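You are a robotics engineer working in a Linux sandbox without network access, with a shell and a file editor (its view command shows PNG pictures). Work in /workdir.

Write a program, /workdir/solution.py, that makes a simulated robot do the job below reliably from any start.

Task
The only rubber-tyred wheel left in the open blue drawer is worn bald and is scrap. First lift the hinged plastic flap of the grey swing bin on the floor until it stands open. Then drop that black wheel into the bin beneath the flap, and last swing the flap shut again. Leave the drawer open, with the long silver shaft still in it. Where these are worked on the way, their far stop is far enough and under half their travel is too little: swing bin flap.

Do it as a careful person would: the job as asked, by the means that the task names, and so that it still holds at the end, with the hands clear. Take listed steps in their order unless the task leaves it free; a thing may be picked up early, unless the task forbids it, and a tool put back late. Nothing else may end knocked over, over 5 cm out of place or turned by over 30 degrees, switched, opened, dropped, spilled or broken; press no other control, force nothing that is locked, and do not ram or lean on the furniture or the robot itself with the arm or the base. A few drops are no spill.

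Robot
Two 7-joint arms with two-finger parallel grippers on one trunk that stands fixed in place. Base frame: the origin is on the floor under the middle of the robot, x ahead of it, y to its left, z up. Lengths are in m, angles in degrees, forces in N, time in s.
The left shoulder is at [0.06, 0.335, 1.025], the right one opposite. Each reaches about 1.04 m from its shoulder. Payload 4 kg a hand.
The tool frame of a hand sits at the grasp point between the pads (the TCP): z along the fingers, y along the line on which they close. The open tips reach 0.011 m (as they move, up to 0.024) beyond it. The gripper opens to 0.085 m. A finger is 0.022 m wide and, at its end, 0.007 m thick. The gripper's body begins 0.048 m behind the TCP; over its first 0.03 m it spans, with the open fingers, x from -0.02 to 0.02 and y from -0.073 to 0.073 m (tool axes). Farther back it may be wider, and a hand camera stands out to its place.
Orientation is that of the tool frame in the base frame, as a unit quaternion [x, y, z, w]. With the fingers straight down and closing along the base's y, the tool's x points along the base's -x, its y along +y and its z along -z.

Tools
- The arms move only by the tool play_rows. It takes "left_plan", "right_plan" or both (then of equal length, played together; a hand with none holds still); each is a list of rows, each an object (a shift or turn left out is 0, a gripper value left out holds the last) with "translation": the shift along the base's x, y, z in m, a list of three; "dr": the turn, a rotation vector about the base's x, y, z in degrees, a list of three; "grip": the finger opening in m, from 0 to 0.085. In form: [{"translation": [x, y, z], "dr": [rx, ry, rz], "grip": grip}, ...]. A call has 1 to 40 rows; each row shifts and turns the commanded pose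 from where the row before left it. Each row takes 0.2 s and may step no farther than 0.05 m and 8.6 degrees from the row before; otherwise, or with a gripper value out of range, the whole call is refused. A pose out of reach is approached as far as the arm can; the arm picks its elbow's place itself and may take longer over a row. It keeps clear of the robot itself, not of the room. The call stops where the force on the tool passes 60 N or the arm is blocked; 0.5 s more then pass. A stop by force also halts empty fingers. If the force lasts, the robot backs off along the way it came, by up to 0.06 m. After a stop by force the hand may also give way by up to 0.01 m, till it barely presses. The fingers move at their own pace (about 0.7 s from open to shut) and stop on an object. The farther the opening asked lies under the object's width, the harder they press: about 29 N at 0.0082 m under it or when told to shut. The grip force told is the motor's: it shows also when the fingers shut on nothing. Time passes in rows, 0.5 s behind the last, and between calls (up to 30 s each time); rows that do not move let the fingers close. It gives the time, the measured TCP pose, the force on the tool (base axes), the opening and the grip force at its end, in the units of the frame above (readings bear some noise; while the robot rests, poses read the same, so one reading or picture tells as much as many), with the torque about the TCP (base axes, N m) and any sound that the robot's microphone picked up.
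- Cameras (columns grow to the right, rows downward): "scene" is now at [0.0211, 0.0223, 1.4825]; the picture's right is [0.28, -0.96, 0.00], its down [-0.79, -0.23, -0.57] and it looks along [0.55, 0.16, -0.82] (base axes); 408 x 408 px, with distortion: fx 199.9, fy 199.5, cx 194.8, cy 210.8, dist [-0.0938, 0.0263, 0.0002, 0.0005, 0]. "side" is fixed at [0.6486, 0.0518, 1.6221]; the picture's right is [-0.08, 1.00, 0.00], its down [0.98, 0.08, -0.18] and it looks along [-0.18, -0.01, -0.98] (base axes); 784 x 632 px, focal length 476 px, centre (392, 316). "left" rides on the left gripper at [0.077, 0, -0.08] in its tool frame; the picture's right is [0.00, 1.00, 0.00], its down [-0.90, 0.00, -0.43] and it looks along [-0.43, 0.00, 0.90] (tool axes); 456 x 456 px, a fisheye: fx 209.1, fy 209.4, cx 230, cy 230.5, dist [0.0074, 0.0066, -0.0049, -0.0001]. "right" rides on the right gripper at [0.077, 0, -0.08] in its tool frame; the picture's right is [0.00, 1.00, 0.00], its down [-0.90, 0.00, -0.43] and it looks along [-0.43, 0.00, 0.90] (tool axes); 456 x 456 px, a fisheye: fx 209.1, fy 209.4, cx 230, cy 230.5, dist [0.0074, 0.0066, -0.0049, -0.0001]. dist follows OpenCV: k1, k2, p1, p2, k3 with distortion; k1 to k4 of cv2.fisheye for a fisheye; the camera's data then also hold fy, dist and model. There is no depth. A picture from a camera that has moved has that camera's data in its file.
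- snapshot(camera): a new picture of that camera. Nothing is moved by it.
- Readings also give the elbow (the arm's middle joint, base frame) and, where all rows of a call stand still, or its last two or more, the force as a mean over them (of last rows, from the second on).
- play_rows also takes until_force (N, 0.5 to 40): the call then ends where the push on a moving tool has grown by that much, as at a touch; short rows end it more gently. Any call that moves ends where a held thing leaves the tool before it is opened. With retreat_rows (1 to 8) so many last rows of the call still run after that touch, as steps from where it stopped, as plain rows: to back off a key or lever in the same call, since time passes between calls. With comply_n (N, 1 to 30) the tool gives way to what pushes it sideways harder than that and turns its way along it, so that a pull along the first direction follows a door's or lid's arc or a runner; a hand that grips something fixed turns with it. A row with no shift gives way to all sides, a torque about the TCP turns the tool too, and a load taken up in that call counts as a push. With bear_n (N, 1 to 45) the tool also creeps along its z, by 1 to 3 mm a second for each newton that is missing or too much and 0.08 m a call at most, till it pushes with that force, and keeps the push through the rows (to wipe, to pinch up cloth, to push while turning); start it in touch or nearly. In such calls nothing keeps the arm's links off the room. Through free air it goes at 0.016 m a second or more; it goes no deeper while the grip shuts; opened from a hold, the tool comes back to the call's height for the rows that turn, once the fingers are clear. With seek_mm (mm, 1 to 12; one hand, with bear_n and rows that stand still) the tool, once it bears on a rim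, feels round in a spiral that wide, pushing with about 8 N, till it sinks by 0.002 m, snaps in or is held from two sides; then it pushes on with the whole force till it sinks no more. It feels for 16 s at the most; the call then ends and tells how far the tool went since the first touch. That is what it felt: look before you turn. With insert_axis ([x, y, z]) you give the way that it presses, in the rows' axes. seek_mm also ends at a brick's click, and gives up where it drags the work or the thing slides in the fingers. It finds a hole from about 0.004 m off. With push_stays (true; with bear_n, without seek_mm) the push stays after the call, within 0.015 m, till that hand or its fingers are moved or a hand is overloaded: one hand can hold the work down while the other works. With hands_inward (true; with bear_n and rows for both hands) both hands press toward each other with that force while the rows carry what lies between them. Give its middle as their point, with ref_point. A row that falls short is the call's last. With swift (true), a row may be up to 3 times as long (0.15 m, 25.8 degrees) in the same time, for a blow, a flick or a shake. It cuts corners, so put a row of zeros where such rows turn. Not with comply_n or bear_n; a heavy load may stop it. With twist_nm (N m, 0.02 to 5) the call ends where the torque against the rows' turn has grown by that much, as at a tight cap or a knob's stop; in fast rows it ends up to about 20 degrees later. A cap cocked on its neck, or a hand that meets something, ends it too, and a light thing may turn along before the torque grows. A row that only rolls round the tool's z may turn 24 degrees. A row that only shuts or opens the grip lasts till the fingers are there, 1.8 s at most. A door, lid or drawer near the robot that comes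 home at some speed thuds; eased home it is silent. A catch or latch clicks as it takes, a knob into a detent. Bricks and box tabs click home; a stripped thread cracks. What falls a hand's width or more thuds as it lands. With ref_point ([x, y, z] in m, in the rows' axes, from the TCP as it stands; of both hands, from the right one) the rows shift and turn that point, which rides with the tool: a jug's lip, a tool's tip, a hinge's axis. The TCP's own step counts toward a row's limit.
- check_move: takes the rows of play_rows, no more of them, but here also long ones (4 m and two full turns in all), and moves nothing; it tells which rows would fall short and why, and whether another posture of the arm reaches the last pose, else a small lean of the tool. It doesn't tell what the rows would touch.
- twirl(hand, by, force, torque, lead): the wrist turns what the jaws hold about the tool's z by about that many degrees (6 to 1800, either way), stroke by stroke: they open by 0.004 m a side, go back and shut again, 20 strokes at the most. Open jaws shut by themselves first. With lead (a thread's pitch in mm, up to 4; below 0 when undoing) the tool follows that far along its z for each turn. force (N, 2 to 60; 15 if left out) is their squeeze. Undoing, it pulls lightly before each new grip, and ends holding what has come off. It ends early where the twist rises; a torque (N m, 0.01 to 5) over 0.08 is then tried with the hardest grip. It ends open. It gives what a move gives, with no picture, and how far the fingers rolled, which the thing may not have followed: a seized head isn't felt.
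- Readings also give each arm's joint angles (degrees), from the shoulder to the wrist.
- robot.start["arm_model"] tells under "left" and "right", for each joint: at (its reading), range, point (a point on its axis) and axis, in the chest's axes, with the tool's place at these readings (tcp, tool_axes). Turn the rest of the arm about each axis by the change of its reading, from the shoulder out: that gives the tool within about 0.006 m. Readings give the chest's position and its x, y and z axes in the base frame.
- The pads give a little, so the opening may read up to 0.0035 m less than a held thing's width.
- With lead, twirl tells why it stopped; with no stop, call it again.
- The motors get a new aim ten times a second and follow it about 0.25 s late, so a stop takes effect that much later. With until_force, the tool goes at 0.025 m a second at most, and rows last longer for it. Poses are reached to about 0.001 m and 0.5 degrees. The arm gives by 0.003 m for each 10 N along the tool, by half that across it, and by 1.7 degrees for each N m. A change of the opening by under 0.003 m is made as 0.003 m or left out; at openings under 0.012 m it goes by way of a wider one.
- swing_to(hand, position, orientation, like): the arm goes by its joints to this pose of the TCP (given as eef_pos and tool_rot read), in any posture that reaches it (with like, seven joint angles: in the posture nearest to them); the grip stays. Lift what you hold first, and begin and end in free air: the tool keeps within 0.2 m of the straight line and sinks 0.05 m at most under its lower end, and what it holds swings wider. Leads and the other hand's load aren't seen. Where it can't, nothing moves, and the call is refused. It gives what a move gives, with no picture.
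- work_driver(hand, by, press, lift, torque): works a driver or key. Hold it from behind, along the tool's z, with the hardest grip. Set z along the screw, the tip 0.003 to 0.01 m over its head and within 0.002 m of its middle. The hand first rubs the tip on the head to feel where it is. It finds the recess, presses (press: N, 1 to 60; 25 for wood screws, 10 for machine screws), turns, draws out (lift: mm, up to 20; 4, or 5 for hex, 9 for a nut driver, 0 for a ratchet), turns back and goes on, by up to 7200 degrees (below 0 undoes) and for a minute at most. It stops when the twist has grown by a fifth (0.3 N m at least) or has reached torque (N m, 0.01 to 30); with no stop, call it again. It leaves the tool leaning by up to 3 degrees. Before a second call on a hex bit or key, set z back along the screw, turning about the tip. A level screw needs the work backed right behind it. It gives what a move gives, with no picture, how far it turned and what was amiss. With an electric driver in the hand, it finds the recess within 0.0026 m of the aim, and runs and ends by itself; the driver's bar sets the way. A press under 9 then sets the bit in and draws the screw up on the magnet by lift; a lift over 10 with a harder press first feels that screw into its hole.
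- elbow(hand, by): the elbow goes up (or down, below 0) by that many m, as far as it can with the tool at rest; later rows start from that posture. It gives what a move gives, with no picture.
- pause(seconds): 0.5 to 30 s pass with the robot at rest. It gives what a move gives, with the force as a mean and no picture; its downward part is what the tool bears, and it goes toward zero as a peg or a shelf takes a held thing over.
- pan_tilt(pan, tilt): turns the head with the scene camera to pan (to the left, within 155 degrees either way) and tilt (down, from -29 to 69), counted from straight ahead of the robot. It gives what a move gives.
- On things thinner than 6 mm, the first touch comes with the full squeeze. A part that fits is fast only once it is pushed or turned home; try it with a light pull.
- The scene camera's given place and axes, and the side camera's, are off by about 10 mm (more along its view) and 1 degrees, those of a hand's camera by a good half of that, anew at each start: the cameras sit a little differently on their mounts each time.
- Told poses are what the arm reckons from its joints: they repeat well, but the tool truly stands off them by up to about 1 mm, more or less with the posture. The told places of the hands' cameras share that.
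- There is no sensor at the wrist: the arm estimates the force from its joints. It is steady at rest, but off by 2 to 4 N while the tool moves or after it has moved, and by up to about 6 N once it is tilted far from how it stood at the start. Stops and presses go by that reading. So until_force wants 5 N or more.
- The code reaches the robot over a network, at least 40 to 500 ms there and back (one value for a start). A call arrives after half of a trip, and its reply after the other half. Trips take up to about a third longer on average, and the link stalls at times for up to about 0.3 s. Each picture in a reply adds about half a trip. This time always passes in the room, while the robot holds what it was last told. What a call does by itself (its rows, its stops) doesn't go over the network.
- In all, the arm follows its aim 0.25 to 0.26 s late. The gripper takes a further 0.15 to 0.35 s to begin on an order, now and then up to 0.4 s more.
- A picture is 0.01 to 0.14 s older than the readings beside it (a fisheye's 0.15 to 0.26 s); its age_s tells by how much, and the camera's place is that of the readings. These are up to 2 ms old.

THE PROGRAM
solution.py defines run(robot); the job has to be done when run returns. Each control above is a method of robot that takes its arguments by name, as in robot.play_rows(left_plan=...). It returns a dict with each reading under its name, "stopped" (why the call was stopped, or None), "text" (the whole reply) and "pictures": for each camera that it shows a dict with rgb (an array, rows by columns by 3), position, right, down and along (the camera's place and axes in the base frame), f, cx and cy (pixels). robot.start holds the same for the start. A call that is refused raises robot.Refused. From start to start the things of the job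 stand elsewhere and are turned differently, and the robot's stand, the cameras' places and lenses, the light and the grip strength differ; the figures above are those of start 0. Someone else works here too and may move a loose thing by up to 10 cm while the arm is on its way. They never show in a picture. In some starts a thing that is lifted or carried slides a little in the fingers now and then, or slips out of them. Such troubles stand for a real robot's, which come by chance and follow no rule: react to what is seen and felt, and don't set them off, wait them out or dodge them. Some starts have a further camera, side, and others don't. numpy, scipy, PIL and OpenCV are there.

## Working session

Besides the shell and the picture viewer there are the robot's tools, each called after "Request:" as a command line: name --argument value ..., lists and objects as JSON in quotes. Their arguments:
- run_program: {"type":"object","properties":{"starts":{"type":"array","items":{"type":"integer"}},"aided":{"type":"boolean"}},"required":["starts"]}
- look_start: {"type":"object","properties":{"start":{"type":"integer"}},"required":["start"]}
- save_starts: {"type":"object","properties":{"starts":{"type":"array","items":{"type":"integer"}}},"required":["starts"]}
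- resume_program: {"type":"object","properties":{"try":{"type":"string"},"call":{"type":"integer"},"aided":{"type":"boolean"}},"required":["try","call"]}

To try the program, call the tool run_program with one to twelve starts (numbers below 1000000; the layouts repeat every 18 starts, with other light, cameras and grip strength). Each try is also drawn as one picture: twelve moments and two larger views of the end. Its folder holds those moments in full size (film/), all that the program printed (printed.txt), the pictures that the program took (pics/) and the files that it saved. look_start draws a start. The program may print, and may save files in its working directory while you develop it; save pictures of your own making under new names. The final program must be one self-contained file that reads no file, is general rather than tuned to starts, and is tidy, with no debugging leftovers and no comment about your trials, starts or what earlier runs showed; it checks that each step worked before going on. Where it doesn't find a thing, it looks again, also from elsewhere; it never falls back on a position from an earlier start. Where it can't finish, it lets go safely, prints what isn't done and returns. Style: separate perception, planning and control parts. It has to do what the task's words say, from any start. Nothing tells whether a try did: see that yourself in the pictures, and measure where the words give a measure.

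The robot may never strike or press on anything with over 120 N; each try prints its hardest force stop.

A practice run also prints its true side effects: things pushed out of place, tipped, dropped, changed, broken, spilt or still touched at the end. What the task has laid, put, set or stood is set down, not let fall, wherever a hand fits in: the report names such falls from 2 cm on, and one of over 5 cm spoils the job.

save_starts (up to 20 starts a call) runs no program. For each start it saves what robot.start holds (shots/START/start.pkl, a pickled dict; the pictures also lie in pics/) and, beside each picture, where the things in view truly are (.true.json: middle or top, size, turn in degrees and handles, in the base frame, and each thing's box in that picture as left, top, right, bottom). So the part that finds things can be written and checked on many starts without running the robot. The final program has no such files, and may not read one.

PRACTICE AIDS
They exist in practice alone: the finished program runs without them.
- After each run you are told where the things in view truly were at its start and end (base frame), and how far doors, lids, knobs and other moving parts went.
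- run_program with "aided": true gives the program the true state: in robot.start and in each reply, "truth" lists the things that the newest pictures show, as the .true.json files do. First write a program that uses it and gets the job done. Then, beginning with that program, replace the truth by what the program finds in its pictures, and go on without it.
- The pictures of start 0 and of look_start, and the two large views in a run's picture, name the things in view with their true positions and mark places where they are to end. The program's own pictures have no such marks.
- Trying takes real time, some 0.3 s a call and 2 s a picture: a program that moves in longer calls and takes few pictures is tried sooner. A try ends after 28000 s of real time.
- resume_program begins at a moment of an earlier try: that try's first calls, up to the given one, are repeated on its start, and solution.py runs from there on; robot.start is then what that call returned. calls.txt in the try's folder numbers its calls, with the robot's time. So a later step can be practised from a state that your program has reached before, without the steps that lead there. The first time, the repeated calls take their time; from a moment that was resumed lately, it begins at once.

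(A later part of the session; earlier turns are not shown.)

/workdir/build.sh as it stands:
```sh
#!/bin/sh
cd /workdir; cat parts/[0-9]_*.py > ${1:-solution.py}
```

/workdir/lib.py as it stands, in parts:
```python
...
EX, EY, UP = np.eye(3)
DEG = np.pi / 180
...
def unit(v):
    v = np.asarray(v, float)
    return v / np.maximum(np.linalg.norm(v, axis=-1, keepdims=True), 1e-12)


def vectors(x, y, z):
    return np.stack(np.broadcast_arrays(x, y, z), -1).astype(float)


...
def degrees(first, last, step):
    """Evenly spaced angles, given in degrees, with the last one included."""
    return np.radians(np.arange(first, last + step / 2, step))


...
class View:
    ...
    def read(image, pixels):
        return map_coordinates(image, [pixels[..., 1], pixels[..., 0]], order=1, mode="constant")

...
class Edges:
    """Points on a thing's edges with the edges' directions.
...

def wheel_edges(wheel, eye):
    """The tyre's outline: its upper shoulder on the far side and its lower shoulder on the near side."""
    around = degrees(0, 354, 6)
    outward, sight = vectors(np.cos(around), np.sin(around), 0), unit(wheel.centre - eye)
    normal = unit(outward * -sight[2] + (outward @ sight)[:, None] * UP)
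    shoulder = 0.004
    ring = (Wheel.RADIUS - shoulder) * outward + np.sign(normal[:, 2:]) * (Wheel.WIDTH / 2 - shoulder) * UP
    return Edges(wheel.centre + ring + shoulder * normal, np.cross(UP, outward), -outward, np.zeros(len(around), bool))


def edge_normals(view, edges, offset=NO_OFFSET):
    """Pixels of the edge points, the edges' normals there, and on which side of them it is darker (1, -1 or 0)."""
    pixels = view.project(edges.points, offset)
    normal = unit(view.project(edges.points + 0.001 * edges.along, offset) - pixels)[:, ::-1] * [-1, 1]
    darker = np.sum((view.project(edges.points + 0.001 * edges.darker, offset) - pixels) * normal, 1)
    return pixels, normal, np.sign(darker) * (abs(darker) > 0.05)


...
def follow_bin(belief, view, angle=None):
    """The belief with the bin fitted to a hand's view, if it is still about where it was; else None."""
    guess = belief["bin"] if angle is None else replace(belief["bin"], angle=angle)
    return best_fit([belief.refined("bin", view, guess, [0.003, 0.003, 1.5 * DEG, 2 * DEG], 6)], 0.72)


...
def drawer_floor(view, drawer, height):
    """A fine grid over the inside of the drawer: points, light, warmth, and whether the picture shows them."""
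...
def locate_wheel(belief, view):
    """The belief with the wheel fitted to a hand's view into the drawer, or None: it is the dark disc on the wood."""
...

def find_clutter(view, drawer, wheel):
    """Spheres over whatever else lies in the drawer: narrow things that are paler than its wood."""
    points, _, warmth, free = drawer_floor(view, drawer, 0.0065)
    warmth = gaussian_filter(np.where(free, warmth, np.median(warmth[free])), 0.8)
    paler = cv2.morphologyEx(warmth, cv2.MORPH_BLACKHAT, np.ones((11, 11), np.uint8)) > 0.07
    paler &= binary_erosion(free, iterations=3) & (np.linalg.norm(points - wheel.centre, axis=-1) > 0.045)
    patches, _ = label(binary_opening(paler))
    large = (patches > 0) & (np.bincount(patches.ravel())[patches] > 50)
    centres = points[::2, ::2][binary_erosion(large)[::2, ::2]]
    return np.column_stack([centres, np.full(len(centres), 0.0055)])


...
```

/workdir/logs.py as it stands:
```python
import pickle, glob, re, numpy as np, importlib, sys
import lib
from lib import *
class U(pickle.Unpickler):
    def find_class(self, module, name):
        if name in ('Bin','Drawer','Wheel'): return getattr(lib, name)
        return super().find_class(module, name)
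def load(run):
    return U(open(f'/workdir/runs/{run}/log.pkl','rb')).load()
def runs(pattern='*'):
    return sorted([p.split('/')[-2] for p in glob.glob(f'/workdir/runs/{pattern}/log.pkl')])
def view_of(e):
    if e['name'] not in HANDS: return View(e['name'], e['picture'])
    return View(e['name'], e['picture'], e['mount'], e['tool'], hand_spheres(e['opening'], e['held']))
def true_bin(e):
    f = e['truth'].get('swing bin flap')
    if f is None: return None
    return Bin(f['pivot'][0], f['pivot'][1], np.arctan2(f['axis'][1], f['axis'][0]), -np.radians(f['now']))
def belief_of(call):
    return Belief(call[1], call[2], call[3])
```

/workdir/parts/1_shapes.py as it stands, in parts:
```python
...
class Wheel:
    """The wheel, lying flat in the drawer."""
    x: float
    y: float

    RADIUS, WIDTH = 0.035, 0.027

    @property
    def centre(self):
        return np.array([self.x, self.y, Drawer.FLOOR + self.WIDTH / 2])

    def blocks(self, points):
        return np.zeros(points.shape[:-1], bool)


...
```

View /workdir/my/whl.png

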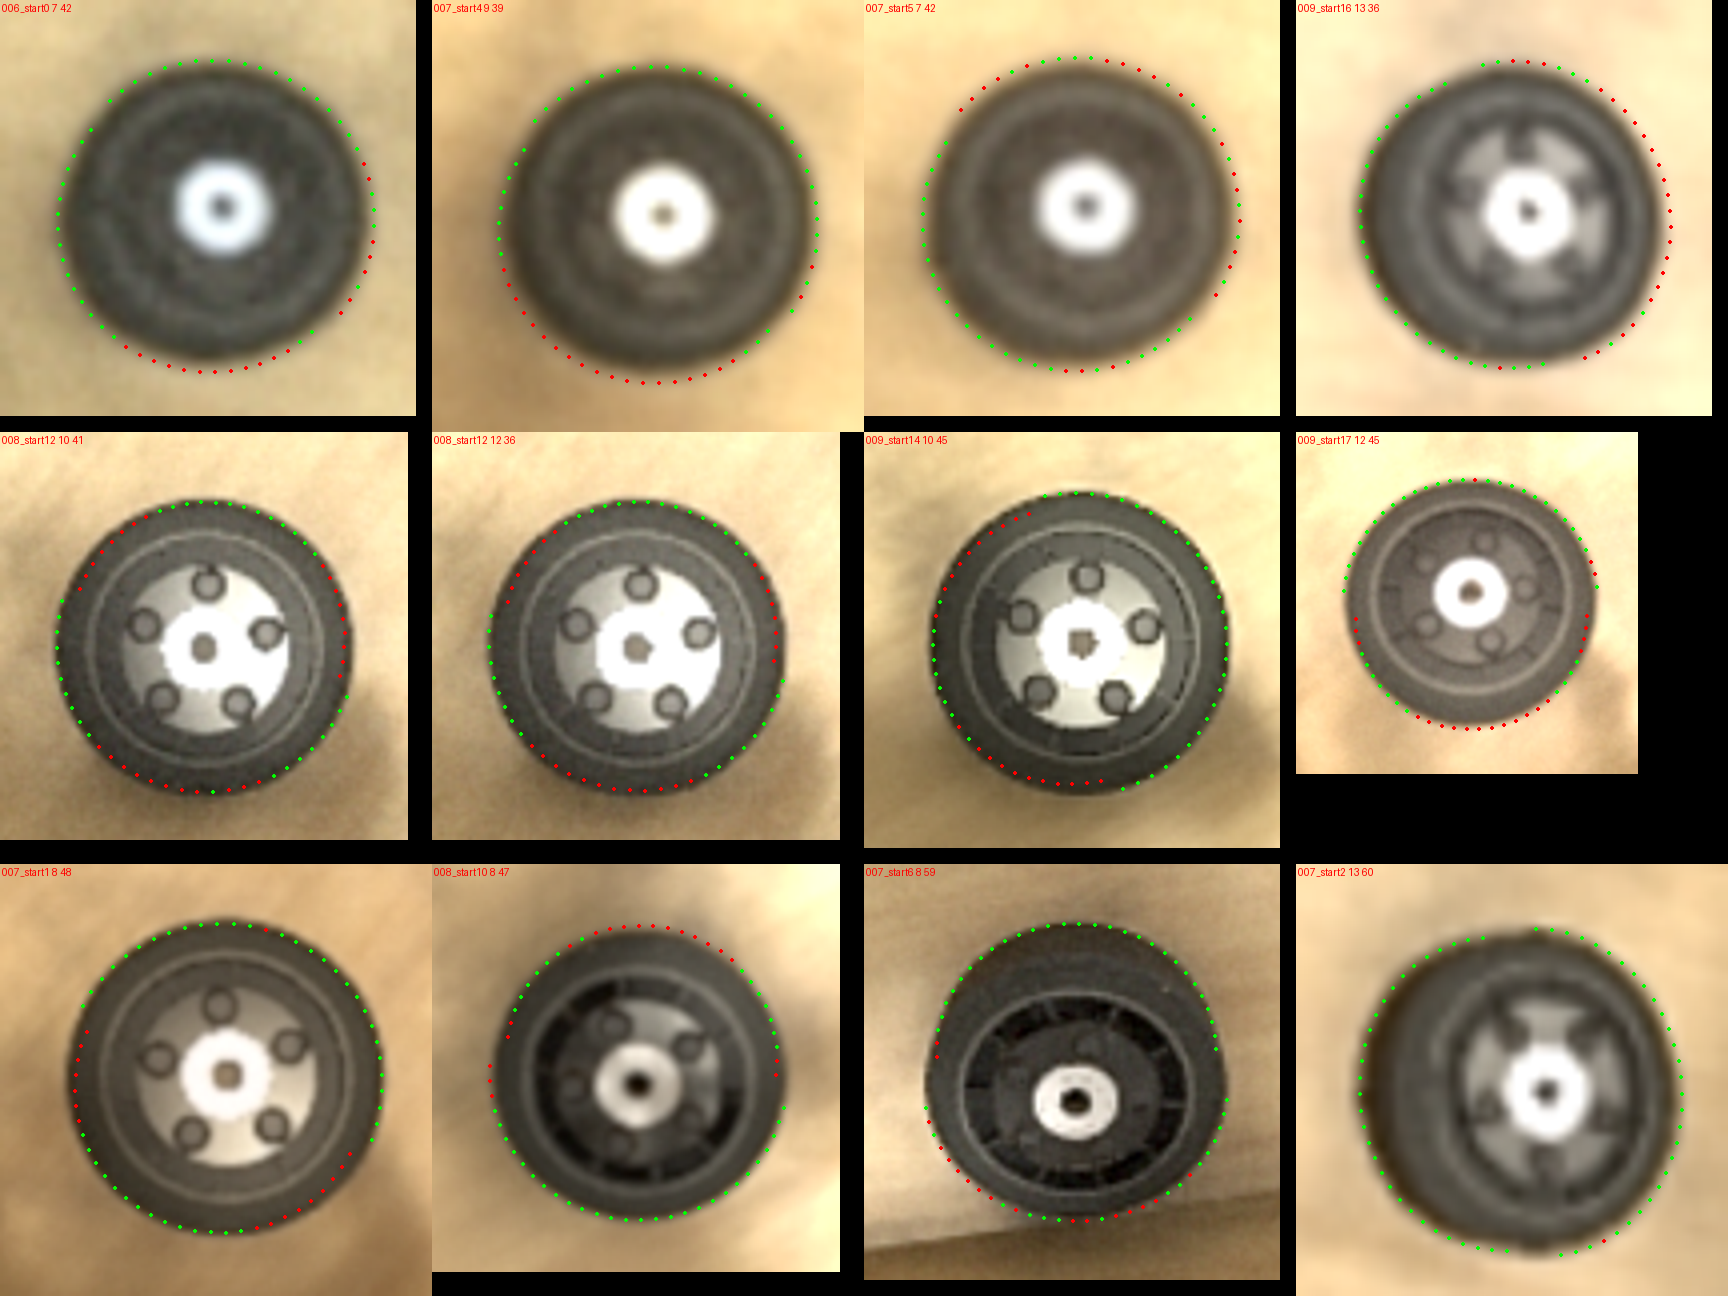

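```bash
cd /workdir; python - <<'EOF'
p='parts/2_perception.py'; s=open(p).read()
a=s.index('def wheel_edges('); b=s.index('def edge_normals(')
s=s[:a]+'''def wheel_edges(wheel, eye):
    """The tyre's outline, where the lines of sight graze its shoulders. Blur makes a dark thing look a little smaller."""
    around = degrees(0, 354, 6)
    outward = vectors(np.cos(around), np.sin(around), 0)
    sight = wheel.centre + Wheel.RADIUS * outward - eye
    normal = unit(outward * -sight[:, 2:] + np.sum(outward * sight, 1, keepdims=True) * UP)
    ring = ((Wheel.RADIUS - Wheel.SHOULDER) * outward
            + np.sign(normal[:, 2:]) * (Wheel.WIDTH / 2 - Wheel.SHOULDER) * UP)
    points = wheel.centre + ring + (Wheel.SHOULDER - 0.004 * np.linalg.norm(wheel.centre - eye)) * normal
    return Edges(points, np.cross(UP, outward), -outward, np.zeros(len(around), bool))


'''+s[b:]
a=s.index('def find_clutter(')
s=s[:a]+'''def find_shaft(view, drawer, wheel):
    """Spheres over the shaft: of the narrow things in the drawer, the one that is palest against the wood."""
    points, _, warmth, free = drawer_floor(view, drawer, 0.0065)
    warmth = gaussian_filter(np.where(free, warmth, np.median(warmth[free])), 0.8)
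    pallor = cv2.morphologyEx(warmth, cv2.MORPH_BLACKHAT, np.ones((11, 11), np.uint8))
    pallor *= binary_erosion(free, iterations=3) & (np.linalg.norm(points - wheel.centre, axis=-1) > 0.045)
    patches, _ = label(pallor > max(0.07, 0.5 * pallor.max()))
    palest = (patches > 0) & (patches == np.bincount(patches.ravel(), (pallor * (patches > 0)).ravel()).argmax())
    centres = points[::2, ::2][palest[::2, ::2]]
    return np.column_stack([centres, np.full(len(centres), 0.0055)])
'''
s=s.replace('[0.003, 0.003, 1.5 * DEG, 2 * DEG], 6)], 0.72)','[0.003, 0.003, 1.5 * DEG, 2 * DEG], 6)], 0.62)')
open(p,'w').write(s)
p='parts/1_shapes.py'; s=open(p).read()
s=s.replace("RADIUS, WIDTH = 0.035, 0.027","RADIUS, WIDTH, SHOULDER = 0.035, 0.027, 0.005")
open(p,'w').write(s)
EOF
./build.sh lib.py; cat > whl.py <<'EOF'
from logs import *
import lib
data=[(r,k,e,belief_of(c),view_of(e)) for r in runs() for k,e in enumerate(load(r)) for c in e.get('calls',[]) if c[0]=='locate_wheel']
for sh in (0.003,0.005,0.007):
    Wheel.SHOULDER=sh; met=[];err=[]
    for r,k,e,b,v in data:
        f=locate_wheel(b,v); met.append(0 if f is None else f.met)
        if f: err.append((f['wheel'].centre-e['truth']['bald wheel']['centre'])[:2]*1e3)
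    print(sh,np.sort(met)[:12],np.mean(met),np.std(err,0),np.abs(err).max(0))
Wheel.SHOULDER=.005
for r,k,e,b,v in data:
    if v.position[2]>0.95:
        f=locate_wheel(b,v); s=find_shaft(v,f['drawer'],f['wheel']); t=np.array(e['truth']['hex shaft']['centre'])
        print(r[4:],len(s),((s.min(0)[:2]-t[:2])*1e3).round(),((s.max(0)[:2]-t[:2])*1e3).round(),end='; ')
EOF
python whl.py
```

```text
0.003 [60 60 60 60 60 60 60 60 60 60 60 60] 60.0 [1.02513485 1.06985372] [2.26632773 2.56431785]
0.005 [59 60 60 60 60 60 60 60 60 60 60 60] 59.97826086956522 [1.0438893  1.09108149] [2.17745978 2.90504735]
0.007 [41 52 56 57 58 59 59 59 59 59 59 60] 59.08695652173913 [1.06745643 1.06840523] [2.08258185 3.08436435]
start0 46 [-57.  -0.] [53.  5.]; start1 48 [-58.  -1.] [57.  4.]; start2 48 [-56.  -4.] [59.  2.]; start3 48 [-55.  -1.] [60.  5.]; start4 47 [-55.  -1.] [60.  4.]; start5 46 [-57.  -1.] [53.  4.]; start6 47 [-56.  -2.] [59.  3.]; start10 45 [-57.  -2.] [58.  4.]; start11 47 [-56.   1.] [59.  6.]; start12 48 [-54.  -2.] [61.  4.]; start12 47 [-54.  -1.] [61.  4.]; start12 47 [-55.  -1.] [61.  4.]; start12 47 [-54.  -1.] [61.  4.]; start12 47 [-54.  -1.] [61.  4.]; start7 40 [-57.  -4.] [58.  2.]; start8 47 [-56.  -1.] [59.  4.]; start9 47 [-58.   0.] [57.  5.]; start9 48 [-58.   0.] [57.  5.]; start13 38 [-56.  -3.] [59.  3.]; start14 48 [-55.   1.] [60.  6.]; start16 48 [-55.  -0.] [60.  5.]; start17 47 [-55.  -1.] [60.  4.]; start17 50 [-55.  -1.] [60.  9.]; 
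```

```bash
cd /workdir && wc -l parts/* && cat parts/0_head.py parts/1_shapes.py
```

```text
   74 parts/0_head.py
  227 parts/1_shapes.py
  446 parts/2_perception.py
  401 parts/3_planning.py
   79 parts/4_control.py
  359 parts/5_job.py
 1586 total
"""Throws the bald wheel from the open drawer into the swing bin.

The flap is lifted by its tab, the wheel is carried over and dropped in, and the flap is pushed shut.
Parts: shapes of the things, perception, planning, control, and the job that ties them together.
Lengths are in m and angles in radians, unless a name says otherwise.
"""
from copy import copy
from dataclasses import astuple, dataclass, field, replace
from itertools import pairwise, product

import cv2
import numpy as np
from scipy.linalg import block_diag
from scipy.ndimage import binary_erosion, binary_opening, gaussian_filter, label, map_coordinates
from scipy.spatial.transform import Rotation

HANDS = ("left", "right")
EX, EY, UP = np.eye(3)
DEG = np.pi / 180


class Failure(Exception):
    """A step that could not be done."""


def unit(v):
    v = np.asarray(v, float)
    return v / np.maximum(np.linalg.norm(v, axis=-1, keepdims=True), 1e-12)


def vectors(x, y, z):
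    return np.stack(np.broadcast_arrays(x, y, z), -1).astype(float)


def grid(*values):
    """Every combination of the values, as one flat array for each of them."""
    return [g.ravel() for g in np.meshgrid(*values, indexing="ij")]


def degrees(first, last, step):
    """Evenly spaced angles, given in degrees, with the last one included."""
    return np.radians(np.arange(first, last + step / 2, step))


def turn(axis, angle):
    """Rotation matrices about one unit axis, for any array of angles."""
    skew = np.cross(np.eye(3), axis)
    angle = np.asarray(angle, float)[..., None, None]
    return np.eye(3) + np.sin(angle) * skew + (1 - np.cos(angle)) * (skew @ skew)


def apply(rot, v):
    return (rot @ np.asarray(v, float)[..., None])[..., 0]


def rotation_between(start, goal):
    """Rotation vectors, in base axes, that take the frames `start` to the frames `goal`."""
    step = goal @ np.swapaxes(start, -1, -2)
    vector = Rotation.from_matrix(step.reshape(-1, 3, 3)).as_rotvec()
    return vector.reshape(step.shape[:-1])


def tool_frame(along, closing):
    """Tool axes for fingers that point `along` and close as nearly as they can along `closing`."""
    z = unit(along)
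    y = unit(closing - z * np.sum(closing * z, -1, keepdims=True))
    return np.stack([np.cross(y, z), y, z], -1)


def box_distance(points, low, high):
    beyond = np.maximum(np.asarray(low) - points, points - np.asarray(high))
    return np.linalg.norm(np.maximum(beyond, 0), axis=-1) + np.minimum(beyond.max(-1), 0)


# ======================================================================================================================
# Shapes
# ======================================================================================================================

FULL_OPENING = 0.085
PAD_HALF_WIDTH, PAD_THICKNESS = 0.011, 0.0067


@dataclass(frozen=True)
class Placed:
    """A thing that stands upright, with a frame of its own on the floor."""
    x: float
    y: float
    yaw: float

    @property
    def axes(self):
        return turn(UP, self.yaw)

    def to_base(self, points):
        return np.asarray(points, float) @ self.axes.T + [self.x, self.y, 0]

    def to_own(self, points):
        return (np.asarray(points, float) - [self.x, self.y, 0]) @ self.axes


@dataclass(frozen=True)
class Ledge:
    """A flat strip of the shut flap that runs along the hinge. It reaches `out` from its root; `face` is its top."""
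    part: str
    root: np.ndarray
    out: np.ndarray
    half_length: float
    width: float = 0.0186
    half_thickness: float = 0.002

    @property
    def face(self):
        return np.cross(self.out, EX)

    def at(self, along, out):
        """Points of the strip, by their distances along the hinge and out from the root."""
        return self.root + np.asarray(along)[..., None] * EX + np.asarray(out)[..., None] * self.out

    def distance(self, points):
        own = (points - self.root) @ np.column_stack([EX, self.out, self.face])
        corner = np.array([self.half_length, self.width, self.half_thickness])
        return box_distance(own, corner * [-1, 0, -1], corner)


@dataclass(frozen=True)
class Bin(Placed):
    """The swing bin. Its x runs along the hinge and its tab is on the -y side; `angle` is how far the flap is up."""
    angle: float = 0.0

    HINGE = np.array([0, 0, 0.484])
    TRAVEL = 62 * DEG
    FLAP_END, FLAP_EDGE = 0.1315, 0.1093
    ARCH_IN, ARCH_OUT = 0.1352, 0.156
    RIM_OUT, RIM_HEIGHT = 0.1277, 0.398
    SLOT_MIDDLE = 0.062
    TAB = Ledge("tab", np.array([0, -0.083, 0.4457]), unit([0, -0.799, 0.602]), 0.037)
    LIP = Ledge("flap", np.array([0, -0.1004, 0.4166]), unit([0, -0.43, -0.903]), FLAP_END, half_thickness=0.001)

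    def half_turned(self):
        """The bin that looks the same but for having its tab on the other side."""
        return replace(self, yaw=self.yaw + np.pi, angle=-self.angle)

    def is_near(self, bin_, distance=0.005):
        """Whether no part of the hood or the flap is much farther than `distance` from where it is on `bin_`."""
        return (np.hypot(self.x - bin_.x, self.y - bin_.y) < distance
                and 0.15 * max(abs(self.yaw - bin_.yaw), abs(self.angle - bin_.angle)) < distance)

    @staticmethod
    def flap_profile(y):
        """Height and slope of the shut flap's outer face."""
        return 0.4897 - 4.76 * y ** 2 - 234 * y ** 4, -9.52 * y - 936 * y ** 3

    @staticmethod
    def arch_profile(y):
        return 0.4949 - 3.72 * y ** 2 - 290 * y ** 4, -7.44 * y - 1160 * y ** 3

    @classmethod
    def swung(cls, points, angle):
        """Where points of the shut flap are once it is up by `angle`."""
        return apply(turn(EX, -np.asarray(angle)), points - cls.HINGE) + cls.HINGE

    @staticmethod
    def _above(profile, y, z, edge):
        """Distance from a vault, below 0 inside of it."""
        foot = np.clip(y, -edge, edge)
        for _ in range(3):
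            height, slope = profile(foot)
            foot = np.clip(foot + 0.6 * (y - foot + (z - height) * slope) / (1 + slope ** 2), -edge, edge)
        height, slope = profile(foot)
        return np.hypot(y - foot, z - height) * np.where((z < height - slope * (foot - y)) & (abs(y) < edge), -1, 1)

    def distance(self, points, angle=None, without=None):
        """Distance of base-frame points from the bin's body, flap and tab; one of these may be left out."""
        own = self.to_own(points)
        x, y, z = abs(own[..., 0]), own[..., 1], own[..., 2]
        side = vectors(x, abs(y), z)
        walls = box_distance(side, [0, self.FLAP_EDGE, 0], [0.16, 0.13, self.RIM_HEIGHT + 0.004])
        inside = box_distance(side, [0, 0, 0], [0.16, 0.13, 0.33])
        arches = np.maximum(self._above(self.arch_profile, y, np.maximum(z, 0.42), 0.116),
                            np.maximum(self.ARCH_IN - x, x - 0.16))
        shut = self.swung(own, -np.asarray(self.angle if angle is None else angle))
        parts = {"body": np.minimum.reduce([walls, inside, arches]),
                 "flap": np.hypot(self._above(self.flap_profile, shut[..., 1], shut[..., 2], self.FLAP_EDGE),
                                  np.maximum(x - self.FLAP_END, 0)),
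                 "tab": self.TAB.distance(shut)}
        return np.minimum.reduce([distance for part, distance in parts.items() if part != without])

    def blocks(self, points):
        """Whether base-frame points lie in the material of the bin or just under the flap's face."""
        own = self.to_own(points)
        x, y, z = abs(own[..., 0]), abs(own[..., 1]), own[..., 2]
        shut = self.swung(own, -self.angle)
        under = self.flap_profile(shut[..., 1])[0] - shut[..., 2]
        flap = (x < self.FLAP_END - 0.001) & (abs(shut[..., 1]) < self.FLAP_EDGE) & (under > 0.001) & (under < 0.015)
        arches = (x > self.ARCH_IN + 0.001) & (x < self.ARCH_OUT) & (z < self.arch_profile(y)[0] - 0.001)
        return flap | arches | ((x < self.ARCH_OUT) & (y < self.RIM_OUT - 0.002) & (z < self.RIM_HEIGHT - 0.003))


@dataclass(frozen=True)
class Drawer(Placed):
    """The open drawer with the bench behind it. Its origin is under the middle of its front; x runs inward."""
    pulled_out: float = 0.28

    BOTTOM, FLOOR, SIDE_TOP, TOP, BENCH_TOP = 0.66, 0.689, 0.777, 0.7865, 0.855
    FRONT_THICKNESS, FRONT_HALF = 0.0172, 0.261
    INNER_FRONT, INNER_HALF, OUTER_HALF = 0.03, 0.2462, 0.258

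    def distance(self, points, without=None):
        """Distance of base-frame points from the drawer and the bench; the drawer's floor may be left out."""
        own = self.to_own(points)
        own[..., 1] = abs(own[..., 1])
        edge = self.pulled_out
        boxes = {"front": ([0, 0, self.BOTTOM], [self.FRONT_THICKNESS, self.FRONT_HALF, self.TOP]),
                 "handle": ([-0.04, 0, 0.714], [0, 0.08, 0.734]),
                 "front wall": ([0, 0, 0.675], [self.INNER_FRONT, self.OUTER_HALF, self.SIDE_TOP]),
                 "sides": ([0, self.INNER_HALF, 0.675], [1, self.OUTER_HALF, self.SIDE_TOP]),
                 "floor": ([0, 0, 0.675], [1, self.OUTER_HALF, self.FLOOR]),
                 "bench top": ([edge, 0, 0.815], [2, 2, self.BENCH_TOP]),
                 "rail": ([edge + 0.02, 0, 0.79], [2, 2, self.BENCH_TOP]),
                 "other drawers": ([edge + 0.02, self.INNER_HALF, 0], [2, 2, self.BENCH_TOP]),
                 "other handles": ([edge - 0.018, 0.4, 0.71], [2, 2, 0.735]),
                 "shelf": ([edge + 0.02, 0, 0], [2, 2, self.BOTTOM]),
                 "things on the bench": ([edge + 0.12, 0, 0], [2, 2, 1.05])}
        return np.minimum.reduce([box_distance(own, *box) for part, box in boxes.items() if part != without])

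    def blocks(self, points):
        return self.distance(points) < -0.001

    def outline(self):
        """Points that span the part of the drawer that sticks out."""
        return self.to_base(vectors(*grid(np.linspace(-0.005, self.pulled_out + 0.02, 8),
                                          np.linspace(-0.265, 0.265, 11), (self.BOTTOM, self.TOP))))


@dataclass(frozen=True)
class Wheel:
    """The wheel, lying flat in the drawer."""
    x: float
    y: float

    RADIUS, WIDTH, SHOULDER = 0.035, 0.027, 0.005

    @property
    def centre(self):
        return np.array([self.x, self.y, Drawer.FLOOR + self.WIDTH / 2])

    def blocks(self, points):
        return np.zeros(points.shape[:-1], bool)


def tip_reach(opening):
    """How far the fingertips stand beyond the TCP: they swing forward on their links as they close."""
    return np.sqrt(0.057 ** 2 - (opening / 2 - 0.006) ** 2) - 0.0328


def tip_middle(opening):
    """How far beyond the TCP the middle of the pads' last, square piece lies."""
    return tip_reach(opening) - PAD_HALF_WIDTH


FINGER_SPHERES = 16
SHUT_TIP_BOXES = np.array([[[-0.011, -PAD_THICKNESS, -0.0265], [0.011, PAD_THICKNESS, 0.011]],     # from their middle
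                           [[-0.007, -0.013, -0.03], [0.007, 0.013, 0.002]]])


def hand_spheres(opening, held=None):
    """The hand as spheres (x, y, z, radius) in the tool frame; the first FINGER_SPHERES are the fingers.

    `held` is the centre of the wheel, where the hand holds it.
    """
    tip, gap, share = tip_reach(opening), opening / 2, opening / FULL_OPENING
    spheres = [(x, side * (gap + 0.0035), tip - back, 0.0037)
               for side, x, back in product((-1, 1), (-0.008, 0.008), (0.003, 0.013, 0.024))]
    spheres += [(0, side * (gap + 0.008), tip - back, 0.007) for side, back in product((-1, 1), (0.013, 0.026))]
    for side in (-1, 1):
        spheres += [(x, side * (gap + 0.011), tip - 0.045, 0.012) for x in (-0.007, 0.007)]
        spheres += [(0, side * (0.035 + 0.03 * share), -0.043, 0.016),
                    (0, side * (0.052 + 0.011 * share), -0.063 - 0.02 * share, 0.016),
                    (0, side * 0.02, -0.072, 0.025),
                    (-0.042, side * 0.008, -0.096, 0.019), (-0.042, side * 0.008, -0.115, 0.019),
                    (0.056, side * 0.03, -0.158, 0.022)]
    spheres += [(0.087, 0, -0.102, 0.022), (0.055, 0, -0.12, 0.015), (0.056, 0, -0.158, 0.022)]
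    spheres += [(0, 0, -back, 0.042) for back in (0.128, 0.16, 0.195, 0.23, 0.265)]
    return np.array(spheres if held is None else spheres + [(*held, Wheel.RADIUS)])


def placed_spheres(position, rot, spheres):
    return position[..., None, :] + spheres[:, :3] @ np.swapaxes(rot, -1, -2)


def in_sight(eye, points, *things):
    """Whether the lines from `points` to `eye` pass all the things."""
    length = np.linalg.norm(eye - points, axis=-1, keepdims=True)
    steps = np.minimum(np.r_[0.005:0.15:0.004, 0.15:0.6:0.012], length)
    line = points[..., None, :] + steps[..., None] * unit(eye - points)[..., None, :]
    clear = np.ones(line.shape[:-2], bool)
    for thing in filter(None, things):
        clear &= ~thing.blocks(line).any(-1)
    return clear
```

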